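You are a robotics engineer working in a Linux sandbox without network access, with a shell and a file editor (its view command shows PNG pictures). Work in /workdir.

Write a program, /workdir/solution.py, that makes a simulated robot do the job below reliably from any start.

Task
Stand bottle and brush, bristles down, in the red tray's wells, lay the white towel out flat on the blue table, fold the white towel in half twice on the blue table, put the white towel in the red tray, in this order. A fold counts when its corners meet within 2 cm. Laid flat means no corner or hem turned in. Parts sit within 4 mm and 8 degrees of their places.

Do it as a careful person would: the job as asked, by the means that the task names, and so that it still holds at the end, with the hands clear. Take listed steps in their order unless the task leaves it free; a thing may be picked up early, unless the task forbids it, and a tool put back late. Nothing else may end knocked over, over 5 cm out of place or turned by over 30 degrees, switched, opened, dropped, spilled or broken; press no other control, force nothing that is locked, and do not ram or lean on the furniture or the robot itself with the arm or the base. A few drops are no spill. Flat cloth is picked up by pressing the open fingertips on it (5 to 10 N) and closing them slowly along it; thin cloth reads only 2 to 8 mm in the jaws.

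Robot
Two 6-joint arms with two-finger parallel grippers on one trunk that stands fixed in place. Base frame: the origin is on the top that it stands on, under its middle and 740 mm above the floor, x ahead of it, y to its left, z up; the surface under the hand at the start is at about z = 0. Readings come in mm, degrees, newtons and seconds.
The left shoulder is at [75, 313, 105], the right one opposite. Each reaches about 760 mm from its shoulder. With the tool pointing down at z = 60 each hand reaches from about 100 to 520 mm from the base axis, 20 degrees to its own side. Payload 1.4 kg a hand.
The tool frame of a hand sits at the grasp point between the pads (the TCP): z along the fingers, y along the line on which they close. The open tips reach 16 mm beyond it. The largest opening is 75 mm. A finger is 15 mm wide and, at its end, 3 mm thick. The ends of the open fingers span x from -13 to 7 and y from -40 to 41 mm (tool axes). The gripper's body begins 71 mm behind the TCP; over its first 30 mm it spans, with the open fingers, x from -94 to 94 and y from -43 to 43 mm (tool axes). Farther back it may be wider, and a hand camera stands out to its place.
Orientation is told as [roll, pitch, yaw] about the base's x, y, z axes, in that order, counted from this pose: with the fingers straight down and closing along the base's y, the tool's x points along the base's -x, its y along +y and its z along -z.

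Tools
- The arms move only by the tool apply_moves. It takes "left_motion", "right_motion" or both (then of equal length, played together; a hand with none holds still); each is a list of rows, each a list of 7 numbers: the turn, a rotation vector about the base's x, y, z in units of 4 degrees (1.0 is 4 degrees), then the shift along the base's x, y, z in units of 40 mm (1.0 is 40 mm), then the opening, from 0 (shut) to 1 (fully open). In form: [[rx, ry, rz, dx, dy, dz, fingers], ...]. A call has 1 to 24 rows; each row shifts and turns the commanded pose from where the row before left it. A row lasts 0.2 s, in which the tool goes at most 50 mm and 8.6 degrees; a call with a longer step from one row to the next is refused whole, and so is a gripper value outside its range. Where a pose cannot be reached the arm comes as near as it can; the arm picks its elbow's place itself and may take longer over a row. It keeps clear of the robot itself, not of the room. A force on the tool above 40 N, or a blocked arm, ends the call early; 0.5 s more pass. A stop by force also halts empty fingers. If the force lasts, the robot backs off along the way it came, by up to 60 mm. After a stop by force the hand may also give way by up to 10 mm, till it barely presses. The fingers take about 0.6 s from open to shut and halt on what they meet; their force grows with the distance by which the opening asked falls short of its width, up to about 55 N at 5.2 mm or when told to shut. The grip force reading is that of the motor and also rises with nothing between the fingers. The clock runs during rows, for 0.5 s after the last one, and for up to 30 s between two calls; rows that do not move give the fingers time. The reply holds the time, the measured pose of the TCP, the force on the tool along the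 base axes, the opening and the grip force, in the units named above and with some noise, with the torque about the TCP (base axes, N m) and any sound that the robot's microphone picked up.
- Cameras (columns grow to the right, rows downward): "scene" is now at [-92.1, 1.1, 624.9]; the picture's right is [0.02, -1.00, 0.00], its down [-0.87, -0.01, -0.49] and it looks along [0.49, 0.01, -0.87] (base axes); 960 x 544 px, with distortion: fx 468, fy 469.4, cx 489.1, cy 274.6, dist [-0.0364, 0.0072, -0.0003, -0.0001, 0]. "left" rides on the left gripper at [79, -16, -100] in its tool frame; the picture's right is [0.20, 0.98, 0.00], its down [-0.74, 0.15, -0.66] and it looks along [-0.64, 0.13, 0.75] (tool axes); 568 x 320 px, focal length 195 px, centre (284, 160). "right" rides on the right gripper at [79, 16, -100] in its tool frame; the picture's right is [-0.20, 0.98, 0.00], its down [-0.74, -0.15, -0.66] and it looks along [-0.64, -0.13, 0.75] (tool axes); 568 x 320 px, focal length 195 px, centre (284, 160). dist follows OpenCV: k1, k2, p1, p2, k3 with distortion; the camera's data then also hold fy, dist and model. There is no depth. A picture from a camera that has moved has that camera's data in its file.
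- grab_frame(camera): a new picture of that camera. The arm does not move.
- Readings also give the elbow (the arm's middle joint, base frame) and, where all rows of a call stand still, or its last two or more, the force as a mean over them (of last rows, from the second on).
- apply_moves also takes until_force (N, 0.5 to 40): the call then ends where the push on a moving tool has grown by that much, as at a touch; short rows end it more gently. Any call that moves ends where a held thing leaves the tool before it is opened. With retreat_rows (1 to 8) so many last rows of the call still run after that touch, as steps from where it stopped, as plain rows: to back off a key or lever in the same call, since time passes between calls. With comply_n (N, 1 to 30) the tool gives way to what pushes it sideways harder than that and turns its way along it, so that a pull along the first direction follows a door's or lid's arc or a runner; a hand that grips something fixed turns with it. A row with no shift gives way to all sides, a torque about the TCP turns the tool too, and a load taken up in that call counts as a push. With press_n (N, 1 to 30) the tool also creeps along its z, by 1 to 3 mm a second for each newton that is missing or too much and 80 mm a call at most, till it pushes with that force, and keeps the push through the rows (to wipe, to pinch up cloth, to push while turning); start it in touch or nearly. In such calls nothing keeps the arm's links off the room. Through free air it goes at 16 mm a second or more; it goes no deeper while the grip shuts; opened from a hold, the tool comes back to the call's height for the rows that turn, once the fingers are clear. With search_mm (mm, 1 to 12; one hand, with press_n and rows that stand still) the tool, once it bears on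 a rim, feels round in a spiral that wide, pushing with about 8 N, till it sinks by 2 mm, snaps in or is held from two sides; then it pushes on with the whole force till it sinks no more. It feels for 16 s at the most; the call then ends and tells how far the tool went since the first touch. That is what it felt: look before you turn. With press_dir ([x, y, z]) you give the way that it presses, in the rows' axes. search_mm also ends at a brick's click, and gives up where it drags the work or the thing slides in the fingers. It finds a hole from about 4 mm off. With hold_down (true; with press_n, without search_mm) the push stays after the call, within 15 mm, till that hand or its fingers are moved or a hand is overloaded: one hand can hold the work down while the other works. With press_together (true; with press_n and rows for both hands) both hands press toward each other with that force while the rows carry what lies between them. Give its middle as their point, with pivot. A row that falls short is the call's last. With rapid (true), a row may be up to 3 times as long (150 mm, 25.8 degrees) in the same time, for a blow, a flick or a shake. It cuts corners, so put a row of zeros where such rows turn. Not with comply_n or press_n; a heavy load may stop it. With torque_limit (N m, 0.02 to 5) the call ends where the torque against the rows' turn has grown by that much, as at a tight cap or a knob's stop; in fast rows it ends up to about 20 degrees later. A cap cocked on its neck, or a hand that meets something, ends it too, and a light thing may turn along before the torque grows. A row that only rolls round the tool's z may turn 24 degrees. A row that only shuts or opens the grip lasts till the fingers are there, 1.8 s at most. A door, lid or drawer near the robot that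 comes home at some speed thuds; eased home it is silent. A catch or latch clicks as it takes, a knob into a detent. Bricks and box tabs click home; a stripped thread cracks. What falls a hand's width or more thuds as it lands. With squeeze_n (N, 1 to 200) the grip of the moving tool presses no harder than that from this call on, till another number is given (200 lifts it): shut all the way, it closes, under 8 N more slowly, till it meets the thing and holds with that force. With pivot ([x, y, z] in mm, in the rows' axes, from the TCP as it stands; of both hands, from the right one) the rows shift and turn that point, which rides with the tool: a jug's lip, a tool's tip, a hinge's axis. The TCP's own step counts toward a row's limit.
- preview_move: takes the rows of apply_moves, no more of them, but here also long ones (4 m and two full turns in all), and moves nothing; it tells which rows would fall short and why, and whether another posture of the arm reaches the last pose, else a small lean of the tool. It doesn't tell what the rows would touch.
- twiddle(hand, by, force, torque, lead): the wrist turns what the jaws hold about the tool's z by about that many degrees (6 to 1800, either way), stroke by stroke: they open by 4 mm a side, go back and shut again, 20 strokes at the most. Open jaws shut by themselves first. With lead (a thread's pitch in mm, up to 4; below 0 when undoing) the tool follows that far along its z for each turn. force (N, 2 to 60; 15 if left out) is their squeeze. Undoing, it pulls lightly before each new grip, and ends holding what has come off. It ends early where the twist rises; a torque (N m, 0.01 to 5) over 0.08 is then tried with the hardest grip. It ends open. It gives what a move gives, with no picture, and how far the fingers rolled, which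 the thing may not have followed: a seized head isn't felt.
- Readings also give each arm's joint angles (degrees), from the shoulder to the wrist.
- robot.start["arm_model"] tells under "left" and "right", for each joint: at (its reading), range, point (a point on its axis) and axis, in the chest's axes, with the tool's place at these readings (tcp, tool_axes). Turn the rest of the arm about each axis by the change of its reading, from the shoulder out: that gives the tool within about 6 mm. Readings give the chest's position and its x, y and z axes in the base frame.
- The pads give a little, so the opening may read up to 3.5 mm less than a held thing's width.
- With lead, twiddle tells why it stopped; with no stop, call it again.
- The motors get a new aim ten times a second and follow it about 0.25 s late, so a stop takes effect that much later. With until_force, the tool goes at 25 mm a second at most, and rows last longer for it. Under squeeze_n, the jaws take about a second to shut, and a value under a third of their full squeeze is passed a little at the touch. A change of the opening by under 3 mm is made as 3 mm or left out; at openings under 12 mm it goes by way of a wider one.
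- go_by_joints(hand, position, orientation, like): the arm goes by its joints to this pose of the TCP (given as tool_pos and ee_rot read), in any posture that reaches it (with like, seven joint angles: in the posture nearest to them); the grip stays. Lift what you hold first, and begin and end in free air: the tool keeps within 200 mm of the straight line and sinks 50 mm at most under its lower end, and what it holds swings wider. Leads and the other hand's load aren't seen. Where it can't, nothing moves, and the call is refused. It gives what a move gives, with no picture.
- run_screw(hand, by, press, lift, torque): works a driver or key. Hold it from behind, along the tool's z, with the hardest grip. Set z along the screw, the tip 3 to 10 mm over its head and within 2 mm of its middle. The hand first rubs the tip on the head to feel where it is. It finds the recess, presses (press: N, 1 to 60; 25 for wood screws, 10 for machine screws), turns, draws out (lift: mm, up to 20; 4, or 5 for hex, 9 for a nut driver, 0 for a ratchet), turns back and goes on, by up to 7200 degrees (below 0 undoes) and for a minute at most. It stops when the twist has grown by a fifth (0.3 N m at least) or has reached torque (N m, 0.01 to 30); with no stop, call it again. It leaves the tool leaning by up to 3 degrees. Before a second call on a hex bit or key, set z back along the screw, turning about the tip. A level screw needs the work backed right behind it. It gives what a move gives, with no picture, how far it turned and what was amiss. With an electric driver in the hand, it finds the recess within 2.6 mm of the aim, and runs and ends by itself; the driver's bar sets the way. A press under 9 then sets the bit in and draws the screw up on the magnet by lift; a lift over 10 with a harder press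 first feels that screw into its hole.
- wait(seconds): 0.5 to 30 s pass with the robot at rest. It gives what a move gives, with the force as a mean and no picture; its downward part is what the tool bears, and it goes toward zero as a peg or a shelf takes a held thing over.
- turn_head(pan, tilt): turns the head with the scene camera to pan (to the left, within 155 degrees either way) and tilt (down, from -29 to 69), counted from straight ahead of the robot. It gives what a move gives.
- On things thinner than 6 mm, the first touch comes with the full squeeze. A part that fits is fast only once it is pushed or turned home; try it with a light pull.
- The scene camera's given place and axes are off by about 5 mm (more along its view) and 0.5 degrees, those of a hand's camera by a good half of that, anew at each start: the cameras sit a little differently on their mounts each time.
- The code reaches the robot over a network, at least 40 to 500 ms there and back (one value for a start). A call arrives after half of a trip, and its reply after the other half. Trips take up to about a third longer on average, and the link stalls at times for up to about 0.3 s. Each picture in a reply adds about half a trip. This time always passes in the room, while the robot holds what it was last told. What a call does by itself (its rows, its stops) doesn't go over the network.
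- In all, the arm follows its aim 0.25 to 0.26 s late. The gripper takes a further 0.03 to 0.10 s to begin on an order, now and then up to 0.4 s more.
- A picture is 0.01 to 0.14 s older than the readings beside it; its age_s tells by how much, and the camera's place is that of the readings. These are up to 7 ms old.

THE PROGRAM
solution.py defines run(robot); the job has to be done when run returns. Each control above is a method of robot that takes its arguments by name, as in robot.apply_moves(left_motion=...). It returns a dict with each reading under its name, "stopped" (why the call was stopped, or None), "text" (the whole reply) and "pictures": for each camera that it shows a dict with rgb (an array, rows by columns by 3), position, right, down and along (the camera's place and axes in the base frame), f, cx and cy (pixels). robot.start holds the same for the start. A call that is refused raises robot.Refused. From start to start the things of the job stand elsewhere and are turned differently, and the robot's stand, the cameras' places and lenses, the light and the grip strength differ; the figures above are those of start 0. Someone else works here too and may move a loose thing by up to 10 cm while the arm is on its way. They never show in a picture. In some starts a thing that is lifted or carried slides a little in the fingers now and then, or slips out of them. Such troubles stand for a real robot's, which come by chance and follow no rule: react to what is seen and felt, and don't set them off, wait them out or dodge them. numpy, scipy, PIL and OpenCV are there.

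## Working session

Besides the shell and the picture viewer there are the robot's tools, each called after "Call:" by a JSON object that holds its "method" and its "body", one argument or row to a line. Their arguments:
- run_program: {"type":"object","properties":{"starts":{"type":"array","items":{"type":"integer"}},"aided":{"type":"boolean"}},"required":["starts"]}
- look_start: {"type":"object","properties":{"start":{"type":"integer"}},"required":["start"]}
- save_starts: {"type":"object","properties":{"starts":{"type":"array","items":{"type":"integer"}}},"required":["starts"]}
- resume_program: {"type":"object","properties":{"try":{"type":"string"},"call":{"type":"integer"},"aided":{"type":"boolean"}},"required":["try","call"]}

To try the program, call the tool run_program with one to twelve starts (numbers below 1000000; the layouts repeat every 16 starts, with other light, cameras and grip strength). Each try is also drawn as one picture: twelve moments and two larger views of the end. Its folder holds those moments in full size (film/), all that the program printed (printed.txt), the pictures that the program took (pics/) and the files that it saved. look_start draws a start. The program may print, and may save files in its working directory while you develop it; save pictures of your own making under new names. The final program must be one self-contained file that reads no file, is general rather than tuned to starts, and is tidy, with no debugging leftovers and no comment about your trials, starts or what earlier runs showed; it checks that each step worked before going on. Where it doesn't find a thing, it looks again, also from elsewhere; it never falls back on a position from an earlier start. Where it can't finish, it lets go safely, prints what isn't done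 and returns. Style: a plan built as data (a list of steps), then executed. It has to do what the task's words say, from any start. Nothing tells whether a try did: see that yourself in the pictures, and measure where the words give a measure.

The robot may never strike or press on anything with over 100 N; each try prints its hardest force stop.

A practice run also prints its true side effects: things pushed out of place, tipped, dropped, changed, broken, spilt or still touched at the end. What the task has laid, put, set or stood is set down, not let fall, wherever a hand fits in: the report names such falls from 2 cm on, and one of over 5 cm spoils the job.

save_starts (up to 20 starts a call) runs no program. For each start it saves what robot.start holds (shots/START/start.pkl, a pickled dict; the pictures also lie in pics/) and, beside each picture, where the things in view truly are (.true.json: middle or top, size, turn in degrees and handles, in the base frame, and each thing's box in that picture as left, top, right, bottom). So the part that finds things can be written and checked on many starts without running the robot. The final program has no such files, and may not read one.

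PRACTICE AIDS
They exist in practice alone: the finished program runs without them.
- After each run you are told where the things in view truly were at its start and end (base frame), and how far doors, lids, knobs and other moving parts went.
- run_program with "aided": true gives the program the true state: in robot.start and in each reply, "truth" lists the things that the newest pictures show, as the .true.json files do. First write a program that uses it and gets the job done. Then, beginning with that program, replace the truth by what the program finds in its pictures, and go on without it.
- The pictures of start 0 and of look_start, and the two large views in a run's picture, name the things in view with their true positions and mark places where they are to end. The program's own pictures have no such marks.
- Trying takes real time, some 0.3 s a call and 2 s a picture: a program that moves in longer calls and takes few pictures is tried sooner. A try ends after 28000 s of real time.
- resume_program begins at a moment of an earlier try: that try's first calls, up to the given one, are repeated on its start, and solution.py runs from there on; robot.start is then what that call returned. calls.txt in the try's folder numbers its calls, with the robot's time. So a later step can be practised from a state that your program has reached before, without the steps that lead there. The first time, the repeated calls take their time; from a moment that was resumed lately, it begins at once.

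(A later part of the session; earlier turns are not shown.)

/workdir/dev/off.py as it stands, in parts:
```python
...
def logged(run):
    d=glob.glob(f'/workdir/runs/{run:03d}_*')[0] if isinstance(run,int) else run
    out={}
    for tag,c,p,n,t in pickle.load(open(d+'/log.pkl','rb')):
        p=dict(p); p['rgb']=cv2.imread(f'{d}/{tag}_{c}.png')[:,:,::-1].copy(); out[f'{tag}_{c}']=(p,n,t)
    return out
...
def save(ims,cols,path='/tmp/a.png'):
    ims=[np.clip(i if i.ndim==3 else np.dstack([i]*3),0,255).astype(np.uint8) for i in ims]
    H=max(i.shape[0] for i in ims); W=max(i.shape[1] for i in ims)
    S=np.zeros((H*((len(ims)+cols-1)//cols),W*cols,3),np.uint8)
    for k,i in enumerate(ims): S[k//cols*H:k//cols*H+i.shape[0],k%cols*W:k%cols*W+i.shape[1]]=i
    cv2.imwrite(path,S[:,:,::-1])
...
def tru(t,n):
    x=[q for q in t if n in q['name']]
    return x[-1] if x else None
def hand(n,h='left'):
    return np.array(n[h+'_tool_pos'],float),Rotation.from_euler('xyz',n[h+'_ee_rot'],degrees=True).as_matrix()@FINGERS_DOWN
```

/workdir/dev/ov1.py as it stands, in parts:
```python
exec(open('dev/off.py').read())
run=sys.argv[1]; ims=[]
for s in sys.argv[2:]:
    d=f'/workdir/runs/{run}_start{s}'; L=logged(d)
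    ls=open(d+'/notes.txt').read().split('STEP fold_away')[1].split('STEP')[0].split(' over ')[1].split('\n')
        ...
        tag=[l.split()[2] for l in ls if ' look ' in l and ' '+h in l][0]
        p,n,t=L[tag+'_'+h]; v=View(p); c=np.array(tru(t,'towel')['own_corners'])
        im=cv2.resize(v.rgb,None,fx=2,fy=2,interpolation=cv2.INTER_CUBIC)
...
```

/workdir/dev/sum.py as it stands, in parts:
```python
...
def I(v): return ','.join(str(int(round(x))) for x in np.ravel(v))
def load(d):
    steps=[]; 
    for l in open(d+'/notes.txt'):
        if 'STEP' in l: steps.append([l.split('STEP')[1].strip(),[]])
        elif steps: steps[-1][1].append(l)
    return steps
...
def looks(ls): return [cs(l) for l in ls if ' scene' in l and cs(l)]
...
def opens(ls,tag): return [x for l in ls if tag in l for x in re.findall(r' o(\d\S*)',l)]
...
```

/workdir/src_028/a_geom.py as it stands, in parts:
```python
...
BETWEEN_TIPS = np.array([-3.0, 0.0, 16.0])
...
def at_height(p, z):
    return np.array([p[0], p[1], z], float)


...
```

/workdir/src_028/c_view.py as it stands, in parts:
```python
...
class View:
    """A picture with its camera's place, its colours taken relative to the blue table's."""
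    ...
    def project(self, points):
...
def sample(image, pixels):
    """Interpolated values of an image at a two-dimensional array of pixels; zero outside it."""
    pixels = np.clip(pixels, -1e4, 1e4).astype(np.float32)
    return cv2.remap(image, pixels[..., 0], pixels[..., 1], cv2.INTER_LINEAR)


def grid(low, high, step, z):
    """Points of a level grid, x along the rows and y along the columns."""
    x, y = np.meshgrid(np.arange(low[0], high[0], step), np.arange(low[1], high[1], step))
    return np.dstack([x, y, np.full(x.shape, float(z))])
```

View /tmp/a.png

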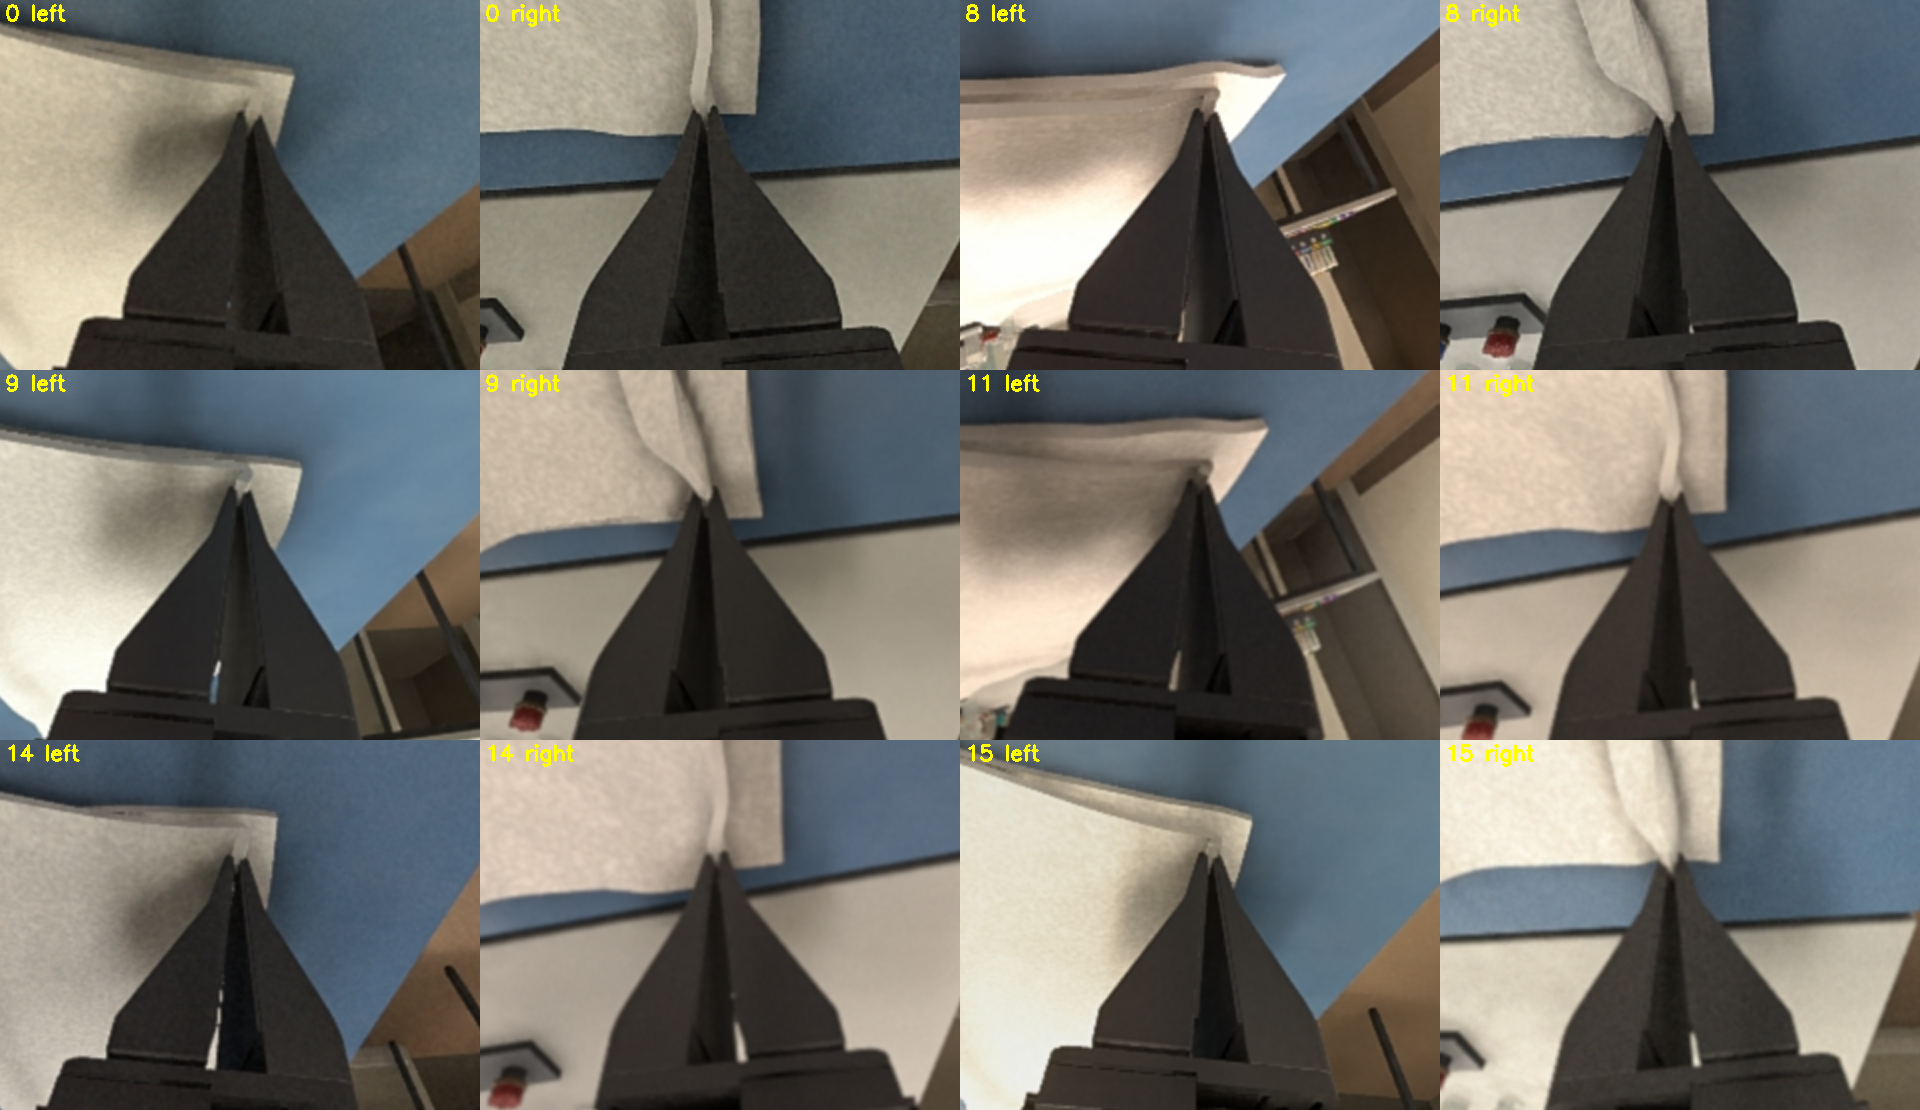

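```bash
cd /workdir && for s in 9 8 0; do sed -n '/STEP fold_away/,/STEP draw/p' runs/029_start$s/notes.txt | grep -v 'still there' | grep -E 'hand sees|held|pulled|over|tips|scene' | cut -c1-200 | sed 's/F\[[^]]*\]//g; s/ top.*//'; echo; done; cat src/b_rig.py | sed -n 1,124p
```

```text
 182.9 look 027 scene  [[211, -438, 3], [504, -430, 7], [493, -21, 4], [200, -17, 3]]
 192.5 look 028 scene  [[211, -438, 3], [504, -430, 7], [493, -21, 4], [200, -17, 3]]
 192.5 hand sees left [196.4 -19.    0. ] [23.6 18.2  0. ] -2 0.97
 209.5 hand sees right [ 205.3 -436.     0. ] [  4. -10.   0.] -2 0.99
 221.8 held left [ 17.6 -14.7  13.3]
 221.8 held right [13.3 19.1 15.6]
 221.8 look 031 scene  [[222, -429, 13], [487, -437, 6], [491, -18, 3], [221, -17, 13]]
 223.9 pulled L [196.0, -14.9, 29.8] [1.6, -0.7, -92.3]  o2.2 g49.9 R [179.7, -432.3, 33.8] [0.7, 0.2, -92.3]  o2.6 g53.6 
 223.9 look 032 scene  [[180, -436, 17], [449, -446, 6], [467, -27, 3], [183, -20, 13]]
 229.1 hand sees left [454.  -27.3   0. ] [15.5 13.5  0. ] -2 0.99
 229.1 hand sees right [ 466.3 -429.9    0. ] [-8. -8.  0.] 0 0.84
 234.4 over L [452.5, -21.8, 33.3] [9.3, -7.0, -92.9]  o2.2 g49.8 R [445.9, -426.9, 33.2] [-0.6, -0.3, -90.3]  o2.6 g54.0 
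 234.4 tips [454.8 -26.8  18. ] [ 445.7 -430.    17.2]
 234.4 look 037 scene  [[444, -436, 17], [461, -442, 3], [472, -29, 3], [445, -23, 19]]
 245.8 look 038 scene  [[460, -437, 16], [459, -444, 3], [473, -28, 3], [460, -27, 15]]

 218.8 look 027 scene  [[209, -517, 3], [506, -525, 3], [516, -115, 3], [225, -95, 3]]
 230.7 look 028 scene  [[209, -517, 3], [506, -525, 3], [516, -115, 3], [225, -95, 3]]
 230.7 hand sees left [232.4 -99.    0. ] [-5.   0.2  0. ] -2 0.98
 247.3 hand sees right [ 213. -516.    0.] [-4.  -9.6  0. ] -8 0.98
 262.2 held left [ 15.8 -19.   14.3]
 262.2 held right [15.6 15.8 16.9]
 262.2 look 031 scene  [[223, -509, 13], [488, -532, 3], [516, -115, 3], [244, -99, 13]]
 265.1 pulled L [192.8, -114.2, 31.6] [1.5, -1.0, -95.2]  o2.4 g48.7 R [176.3, -512.4, 32.7] [0.4, 0.6, -101.3]  o2.4 g55.1 
 265.1 look 032 scene  [[173, -514, 15], [442, -538, 3], [481, -120, 3], [198, -99, 15]]
 271.0 hand sees left [ 480.9 -116.8    0. ] [ 3.6 -9.2  0. ] 0 0.99
 271.0 hand sees right [ 469.1 -524.6    0. ] [-15.7 -15.4   0. ] -4 0.85
 278.1 over L [464.6, -135.4, 31.6] [29.5, -25.0, -99.9]  o2.4 g49.4 R [443.6, -529.0, 35.0] [0.2, -0.7, -97.3]  o2.4 g54.7 
 278.1 tips [ 470.9 -145.2   20.2] [ 443.2 -532.2   19. ]
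 278.1 look 037 scene  [[440, -532, 20], [453, -537, 3], [504, -131, 3], [469, -127, 12]]
 291.8 look 038 scene  [[454, -532, 15], [450, -539, 3], [504, -126, 3], [489, -130, 15]]

 170.6 look 020 scene  [[220, -438, 3], [512, -412, 6], [485, -12, 6], [191, -16, 3]]
 181.3 look 021 scene  [[220, -438, 3], [512, -412, 6], [485, -12, 6], [191, -16, 3]]
 181.3 hand sees left [197.2 -12.    0. ] [-4.3 -9.9  0. ] -2 0.98
 197.8 hand sees right [ 228.2 -433.     0. ] [-12.1   3.6   0. ] 2 0.98
 211.2 held left [ 14.9 -14.8  19. ]
 211.2 held right [16.8 15.8  8.5]
 211.2 look 024 scene  [[233, -427, 11], [504, -418, 6], [481, -4, 6], [207, -18, 20]]
 213.9 pulled L [161.2, -37.7, 33.7] [0.4, -0.4, -89.6]  o2.7 g14.2 R [180.1, -420.7, 28.8] [-0.1, 0.5, -85.6]  o2.4 g48.7 
 213.9 look 025 scene  [[182, -437, 13], [466, -423, 6], [447, -4, 5], [164, -22, 18]]
 219.7 hand sees left [459.8  -8.2   0. ] [-6.  0.  0.] 2 0.97
 219.7 hand sees right [ 486.7 -410.9    0. ] [-19.8  -2.4   0. ] 6 0.91
 226.7 over L [438.6, -23.3, 32.6] [9.2, -9.7, -86.0]  o2.7 g13.3 R [454.5, -412.3, 34.8] [-0.6, -0.1, -81.2]  o2.4 g48.7 
 226.7 tips [441.5 -28.7  17.5] [ 454.8 -415.3   18.8]
 226.7 look 030 scene  [[457, -429, 21], [473, -422, 6], [452, -3, 2], [438, -12, 16]]
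 239.7 look 031 scene  [[467, -425, 15], [473, -421, 6], [443, -2, 4], [444, -8, 16]]


# ---------------------------------------------------------------- the robot

class Rig:
    """The robot, moved from where its readings say that it is."""

    def __init__(self, robot):
        self.robot = robot
        self.now = robot.start
        self.gap = {hand: self.opening(hand) if self.opening(hand) > 12 else 0.0 for hand in HANDS}

    def position(self, hand):
        return np.array(self.now[hand + "_tool_pos"], float)

    def rotation(self, hand):
        return Rotation.from_euler("xyz", self.now[hand + "_ee_rot"], degrees=True).as_matrix() @ FINGERS_DOWN

    def opening(self, hand):
        return float(self.now[hand + "_opening"])

    def cut_short(self):
        return bool(self.now["stopped"]) or any("out of reach" in key for key in self.now)

    def play(self, steps, **options):
        """Run rows given per hand as (turn, shift, opening); False if they ended early."""
        rows = {hand + "_motion": [[*map(float, np.r_[np.divide(spin, 4), np.divide(shift, 40)]),
                                    float(np.clip(gap / FULL_OPENING, 0, 1))] for spin, shift, gap in own]
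                for hand, own in steps.items()}
        for hand, own in steps.items():
            self.gap[hand] = own[-1][2]
        for first in range(0, len(next(iter(rows.values()))), 24):
            self.now = self.robot.apply_moves(**{key: own[first:first + 24] for key, own in rows.items()}, **options)
            if self.cut_short():
                return False
        return True

    def move(self, paths, pace=35.0, gap=None, **options):
        """Take one or both hands through lists of (position, rotation), leaning where the reach needs it."""
        last = {hand: (self.position(hand), self.rotation(hand)) for hand in paths}
        sent = dict(last)
        steps = {hand: [] for hand in paths}
        for goals in zip(*paths.values()):
            legs = {hand: (np.asarray(p, float) - last[hand][0], turn_between(last[hand][1], r))
                    for hand, (p, r) in zip(paths, goals)}
            count = max(int(np.ceil(max(np.linalg.norm(shift) / pace, np.linalg.norm(spin) / 7.0, 1e-6)))
                        for shift, spin in legs.values())
            for _ in range(count):
                rows = {}
                for hand, (shift, spin) in legs.items():
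                    p, r = last[hand] = last[hand][0] + shift / count, turn(spin / count) @ last[hand][1]
                    r = within_reach(hand, p, r)
                    rows[hand] = turn_between(sent[hand][1], r), p - sent[hand][0]
                    sent[hand] = p, r
                parts = max(int(np.linalg.norm(spin) / 8.2) + 1 for spin, _ in rows.values())
                for hand, (spin, shift) in rows.items():
                    steps[hand] += [(spin / parts, shift / parts, self.gap[hand] if gap is None else gap)] * parts
        return self.play(steps, **options)

    def go(self, hand, position, rotation=None, **options):
        return self.move({hand: [(position, self.rotation(hand) if rotation is None else rotation)]}, **options)

    def shift(self, hands, *steps, **options):
        """Take the hands through the same steps one after the other."""
        return self.move({hand: [(self.position(hand) + way, self.rotation(hand)) for way in np.cumsum(steps, 0)]
                          for hand in hands}, **options)

    def travel(self, goals, height=185.0, gap=None):
        """Rise, swing round the arms' feet clear of all that stands, and come down at (position, rotation)."""
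        paths = {}
        for hand, (position, rotation) in goals.items():
            ends = [(self.position(hand), self.rotation(hand)), (np.asarray(position, float), rotation)]
            polar = np.array([[span(p - ARM_FOOT[hand]), bearing(p - ARM_FOOT[hand]),
                               wrapped(yaw_of(r) - bearing(p - ARM_FOOT[hand])), max(p[2], height)] for p, r in ends])
            paths[hand] = [(at_height(ends[0][0], polar[0, 3]), ends[0][1])]
            for share in np.arange(1, 6) / 5:
                radius, angle, roll, z = polar[0] + share * (polar[1] - polar[0])
                tilt = sum(weight * turn_between(facing(yaw_of(r)), r) @ facing(yaw_of(r))
                           for weight, (_, r) in zip((1 - share, share), ends))
                paths[hand].append((ARM_FOOT[hand] + radius * heading(angle) + z * UP, facing(angle + roll) @ turn(tilt)))
            paths[hand].append(ends[1])
        if not self.move(paths, pace=45, gap=gap):
            raise Trouble("an arm was stopped on its way")

    def nudge(self, shifts, pace=20.0, **options):
        """Shift the hands' commands as they are, without turning the tools."""
        count = int(max(np.linalg.norm(shift) for shift in shifts.values()) / pace) + 1
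        return self.play({hand: [(0 * UP, np.divide(shift, count), self.gap[hand])] * count
                          for hand, shift in shifts.items()}, **options)

    def settle(self, goals, within=1.5):
        """Take up what the soft joints trail behind their goals."""
        for _ in range(4):
            misses = {hand: goal - self.position(hand) for hand, goal in goals.items()}
            misses = {hand: miss for hand, miss in misses.items() if np.linalg.norm(miss) > within}
            if not misses:
                break
            self.nudge(misses)

    def fingertips(self, hand):
        return self.position(hand) + self.rotation(hand) @ BETWEEN_TIPS

    def fingers(self, hands, gap, rows=1, **options):
        return self.play({hand: [(0 * UP, 0 * UP, self.gap[hand] + (gap - self.gap[hand]) * (row + 1) / rows)
                                 for row in range(rows)] for hand in hands}, **options)

    def press(self, hands, force, rows=7):
        self.play({hand: [(0 * UP, 0 * UP, self.gap[hand])] * rows for hand in hands},
                  press_n=force, press_dir=[0, 0, -1])

    def lift_off(self, hands, rise=6.0):
        """Rise out of a press until the tools really move."""
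        goals = {hand: self.position(hand)[2] + rise for hand in hands}
        for _ in range(6):
            low = {hand: UP * (goal - self.position(hand)[2] + 6) for hand, goal in goals.items()
                   if self.position(hand)[2] < goal - 1}
            if not low:
                break
            self.nudge(low)


    def withdraw(self, hands):
        """Open the fingers where they are and rise."""
        self.fingers(hands, 50, rows=2, squeeze_n=200)
        self.shift(hands, 70 * UP, pace=20)
```

```bash
cd /workdir && cat > dev/f2.py <<'E'
import sys,re,glob,ast,numpy as np
exec(open('/workdir/dev/sum.py').read().split('run=sys.argv')[0])
def vecs(l): return [np.array([float(x) for x in re.split(r'[ ,]+',m.strip())]) for m in re.findall(r'\[([^][]*)\]',l)]
for run in sys.argv[1:]:
  for d in sorted(glob.glob(f'/workdir/runs/{run}_start*'),key=lambda d:int(d.split('start')[1])):
    for n,ls in load(d):
        if n=='fold_across' and any(' over ' in l for l in ls):
            L=[c[0] for c in looks(ls)]; g=[l.split()[-1] for l in ls if ' grip ' in l]
            a,p,o,e=L[0],L[-3],L[-2],L[-1]
            hs=[vecs(l)[1] for l in ls if 'hand sees' in l]; tw=[l.split()[-2] for l in ls if 'hand sees' in l]
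            print(d.split('/')[-1],g,opens(ls,'pinched'),opens(ls,'over'),'eL',I((a[3]-a[2])[:2]),'pinch c2',I(p[2]-a[2]),'c3',I(p[3]-a[3]),'c1',I((p[1]-a[1])[:2]),'| over c1',I((o[1]-a[1])[:2]),'c2',I(o[2]-o[1]),'c3',I(o[3]-o[1]),'| end c1',I((e[1]-o[1])[:2]),'c2',I(e[2]-e[1]),'c3',I(e[3]-e[1]),'tw',*tw)
            break
E
python3 dev/f2.py 029
cat > dev/ov2.py <<'E'
exec(open('dev/off.py').read())
run=sys.argv[1]; ims=[]
for s in sys.argv[2:]:
    d=f'/workdir/runs/{run}_start{s}'; L=logged(d)
    ls=open(d+'/notes.txt').read().split('STEP fold_across')[1].split('STEP')[0].split(' over ')[1].split('\n')
    tags=[l.split()[2]+'_'+l.split()[3] for l in ls if ' look ' in l]
    p,n,t=L[tags[0]]; im=cv2.resize(p['rgb'][:300,60:510],(400,267),interpolation=cv2.INTER_AREA); cv2.putText(im,s,(5,20),0,.7,(255,255,0),2); ims.append(im)
    for tag in tags[1:3]:
        p,n,t=L[tag]; v=View(p); c=np.array(tru(t,'towel')['own_corners'])
        g=grid(c[1]+[-200,-50,0],c[1]+[60,250,0],0.8,8).transpose(1,0,2)[::-1,::-1][:267*2]
        im=np.dstack([sample(v.rgb[...,k].astype(np.float32),v.project(g)) for k in range(3)]); ims.append(cv2.resize(im,(308,267)))
ims=[np.hstack(ims[k:k+3]) for k in range(0,len(ims),3)]
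save(ims,2)
E
python3 dev/ov2.py 029 0 11 4 14 8 9 1 6
```

```text
029_start0 ['40'] ['6.1'] ['4.1'] eL -1,-5 pinch c2 -15,-11,13 c3 -15,-16,17 c1 6,11 | over c1 3,3 c2 -26,10,37 c3 -24,-6,37 | end c1 0,-1 c2 -19,-6,21 c3 -19,-24,3 tw 0 2
029_start1 ['22'] ['5.7'] ['5.5'] eL -8,-9 pinch c2 -10,-18,9 c3 -4,-9,12 c1 5,8 | over c1 1,-5 c2 -9,12,25 c3 -12,5,31 | end c1 0,0 c2 -4,0,16 c3 -14,-7,6 tw 2 2
029_start4 ['40'] ['4.2'] ['4.2'] eL 7,4 pinch c2 -10,-15,18 c3 -27,-7,-5 c1 5,8 | over c1 -1,-8 c2 3,9,30 c3 -9,34,24 | end c1 1,0 c2 2,-13,4 c3 13,-3,17 tw 0 2
029_start6 ['22'] ['3.8'] ['3.8'] eL 1,-7 pinch c2 -8,-18,16 c3 -6,-12,10 c1 5,9 | over c1 -3,-8 c2 -16,15,30 c3 -13,11,32 | end c1 1,0 c2 -15,5,20 c3 -15,-5,11 tw -4 -2
029_start8 ['22'] ['4.1'] ['3.8'] eL -16,-5 pinch c2 -5,-15,18 c3 -6,-10,8 c1 6,10 | over c1 -2,-3 c2 16,16,33 c3 0,15,30 | end c1 0,-1 c2 22,6,17 c3 -1,-2,16 tw -6 -8
029_start9 ['22'] ['4.2'] ['4.0'] eL -14,1 pinch c2 -7,-15,9 c3 -6,-16,16 c1 4,7 | over c1 -4,-7 c2 14,26,28 c3 1,13,39 | end c1 1,-1 c2 28,15,13 c3 7,-5,7 tw 0 0
029_start11 ['40'] ['6.3'] ['6.3'] eL -8,-17 pinch c2 -11,-7,3 c3 -1,-4,-3 c1 5,16 | over c1 5,10 c2 -22,7,41 c3 -16,-1,22 | end c1 0,0 c2 -19,-15,18 c3 -16,-8,9 tw -4 -2
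029_start14 ['40'] ['3.9'] ['3.5'] eL -1,-6 pinch c2 -8,-15,19 c3 -6,-16,15 c1 4,8 | over c1 -13,-7 c2 -6,19,33 c3 -3,11,33 | end c1 1,1 c2 4,8,19 c3 3,-5,6 tw -2 2
029_start15 ['22'] ['5.7'] ['5.6'] eL -1,-10 pinch c2 -7,-19,20 c3 -5,-10,14 c1 7,9 | over c1 5,3 c2 0,8,35 c3 3,5,34 | end c1 0,0 c2 -5,0,18 c3 -3,-6,9 tw 0 -4
```

View /tmp/a.png

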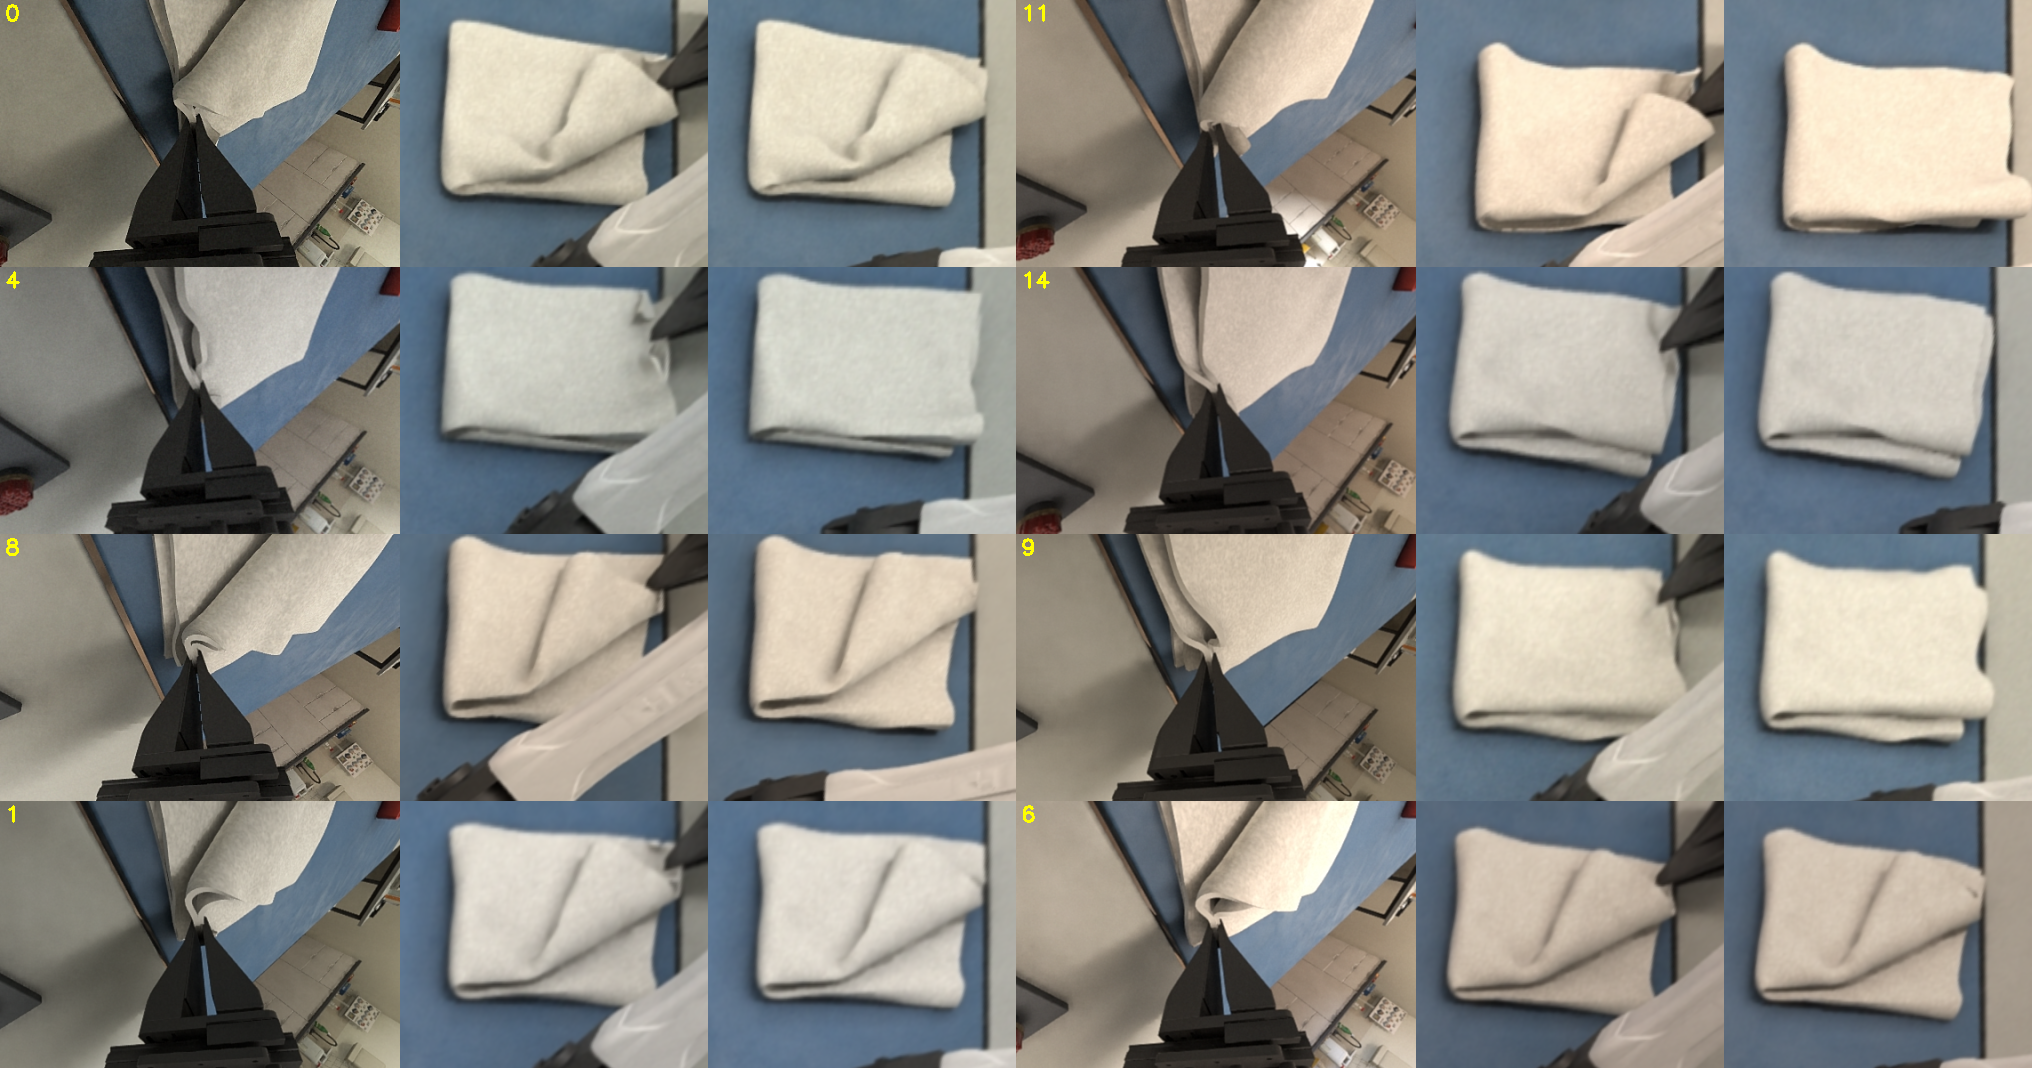

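```bash
cd /workdir && cat > /tmp/v.py <<'E'
exec(open('dev/off.py').read())
exec(open('/workdir/dev/f2.py').read().split('for run in')[0])
run='029'; ims=[]
for s in (8,9,4,15,1,11,0,6,14):
    d=f'/workdir/runs/{run}_start{s}'; LG=logged(d)
    ls=[l for n,l in load(d) if n=='fold_across'][0]
    L=[c[0] for c in looks(ls)]; a,p,o,e=L[0],L[-3],L[-2],L[-1]
    hs=[vecs(l) for l in ls if 'hand sees' in l]
    held=vecs([l for l in ls if ' held ' in l][0])[0]; tips,target=vecs([l for l in ls if ' tips ' in l][0])
    tags=[l.split()[2]+'_'+l.split()[3] for l in ls if ' look ' in l and ' scene' in l]
    n=LG[tags[-3]][1]; P,R=hand(n,'right'); t0=P+R@BETWEEN_TIPS; source=t0-held
    osrc=source-(a[2]-[25,0,0]); otg=target-(a[1]-[25,0,0])
    print(s,'spot-true src',I((hs[1][0]-a[2]+[25,0,0])[:2]),'tgt',I((hs[0][0]-a[1]+[25,0,0])[:2]),'| hand-true src',I(osrc[:2]),'tgt',I(otg[:2]),'| c2-tips pinch',I((p[2]-t0+osrc)[:2]),'over',I((o[2]-tips+otg)[:2]),'tips-target',I(tips-target),'held',I(held))
    for tag,t,c in ((tags[-3],t0-at_height(osrc,0),p),(tags[-2],tips-at_height(otg,0),o)):
        v=View(LG[tag][0]); k=4; q=v.project(t); x,y=int(q[0]),int(q[1])
        im=cv2.resize(v.rgb[y-35:y+35,x-35:x+35],None,fx=k,fy=k,interpolation=cv2.INTER_CUBIC).copy()
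        for pt,col in [(t,(255,0,0))]+[(c[i],((0,255,0),(0,160,0),(255,255,0),(255,128,0))[i]) for i in range(4)]:
            u=(v.project(pt)-[x-35,y-35]+.5)*k; cv2.circle(im,(int(u[0]),int(u[1])),3,col,-1)
        cv2.putText(im,str(s),(5,20),0,.7,(255,255,0),2); ims.append(im)
save(ims,6)
E
python3 /tmp/v.py
```

```text
8 spot-true src 5,1 tgt 16,1 | hand-true src 0,11 tgt 21,-1 | c2-tips pinch 22,8 over 40,-2 tips-target -1,15,28 held -2,-24,11
9 spot-true src -7,-2 tgt 5,4 | hand-true src -6,9 tgt 17,-3 | c2-tips pinch 18,9 over 36,4 tips-target -1,14,28 held 0,-24,12
4 spot-true src 20,0 tgt 25,-6 | hand-true src 7,5 tgt 18,-7 | c2-tips pinch 36,8 over 47,-13 tips-target -20,14,28 held -20,-23,14
15 spot-true src -1,4 tgt 13,6 | hand-true src 3,14 tgt 15,-5 | c2-tips pinch 14,5 over 24,-2 tips-target 6,14,30 held 4,-24,20
1 spot-true src 7,-6 tgt 9,-13 | hand-true src 0,2 tgt 0,-6 | c2-tips pinch 15,2 over 16,-6 tips-target 1,13,28 held 0,-20,15
11 spot-true src -9,-1 tgt -16,-7 | hand-true src 2,-5 tgt 2,9 | c2-tips pinch 35,19 over 26,3 tips-target -18,14,32 held -21,-26,14
0 spot-true src 14,5 tgt 8,0 | hand-true src 8,-3 tgt 3,-1 | c2-tips pinch 29,14 over 20,-1 tips-target -18,14,28 held -19,-25,15
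6 spot-true src 3,1 tgt -9,1 | hand-true src 9,-2 tgt -2,1 | c2-tips pinch 18,5 over 5,-7 tips-target 1,14,29 held 0,-23,13
14 spot-true src 8,-1 tgt 1,-8 | hand-true src 13,-13 tgt -1,9 | c2-tips pinch 32,8 over 20,-3 tips-target -14,15,29 held -15,-23,14
```

View /tmp/a.png

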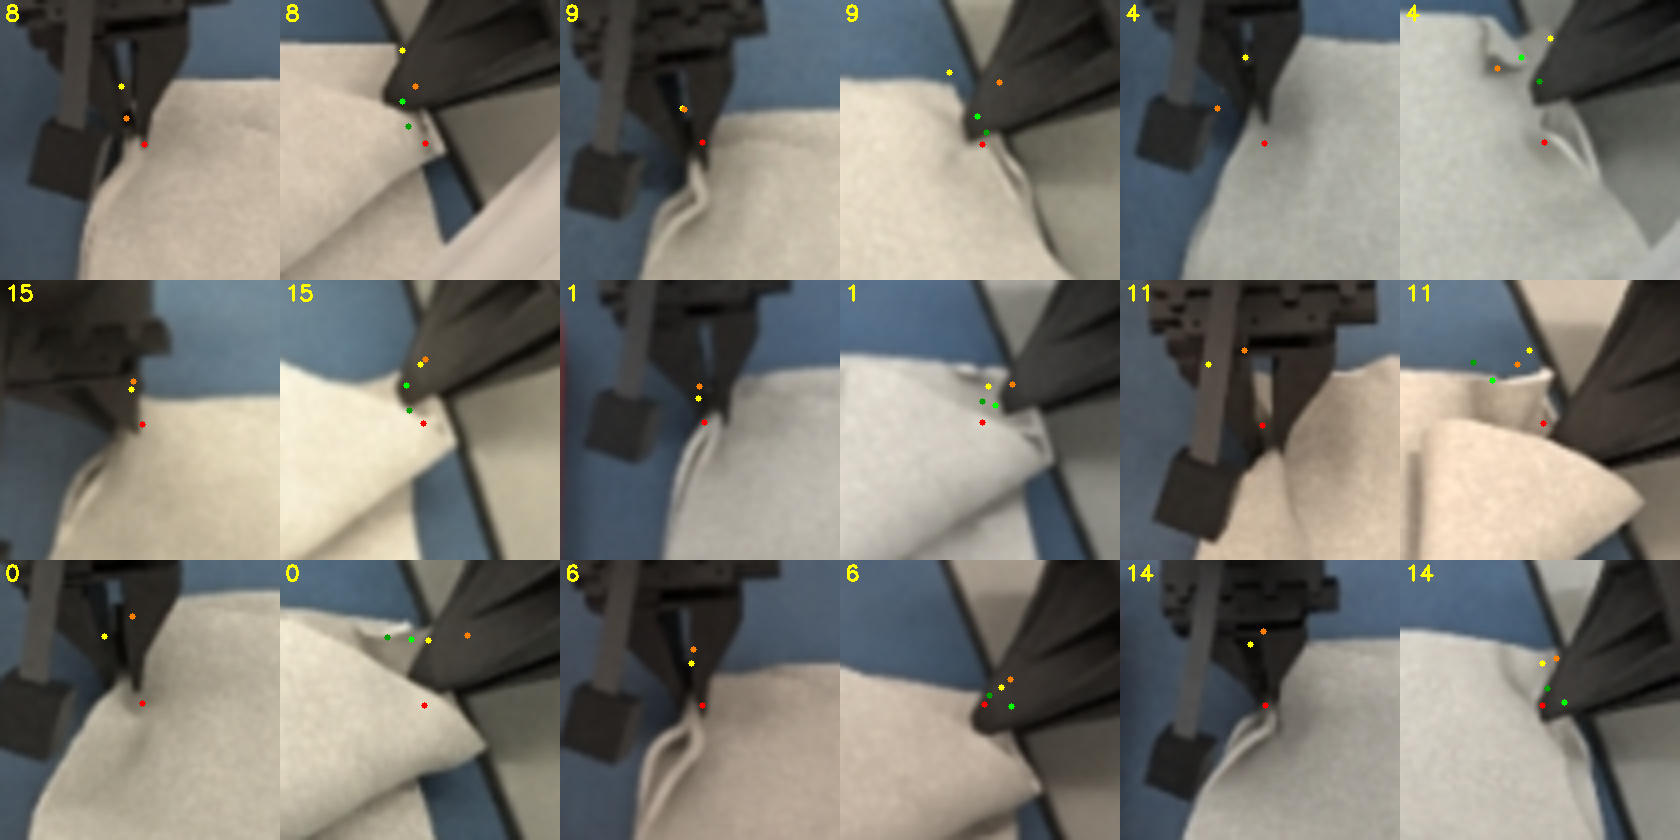

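```bash
cd /workdir && cat > /tmp/v.py <<'E'
exec(open('dev/off.py').read())
exec(open('/workdir/dev/f2.py').read().split('for run in')[0])
run='029'; ims=[]
for s in (8,9,15,11):
    d=f'/workdir/runs/{run}_start{s}'; LG=logged(d)
    ls=[l for n,l in load(d) if n=='fold_away'][0]
    tags=[l.split()[2]+'_'+l.split()[3] for l in ls if ' look ' in l and ' scene' in l]
    for tag in tags[-2:]:
        p,n,t=LG[tag]; v=View(p); c=np.array(tru(t,'towel')['own_corners'])
        g=grid(c[1]+[-190,-40,0],c[1]+[90,460,0],0.8,6).transpose(1,0,2)[::-1,::-1]
        ims.append(np.dstack([sample(v.rgb[...,k].astype(np.float32),v.project(g)) for k in range(3)]))
save(ims,2)
E
python3 /tmp/v.py
```

```text
(no output)
```

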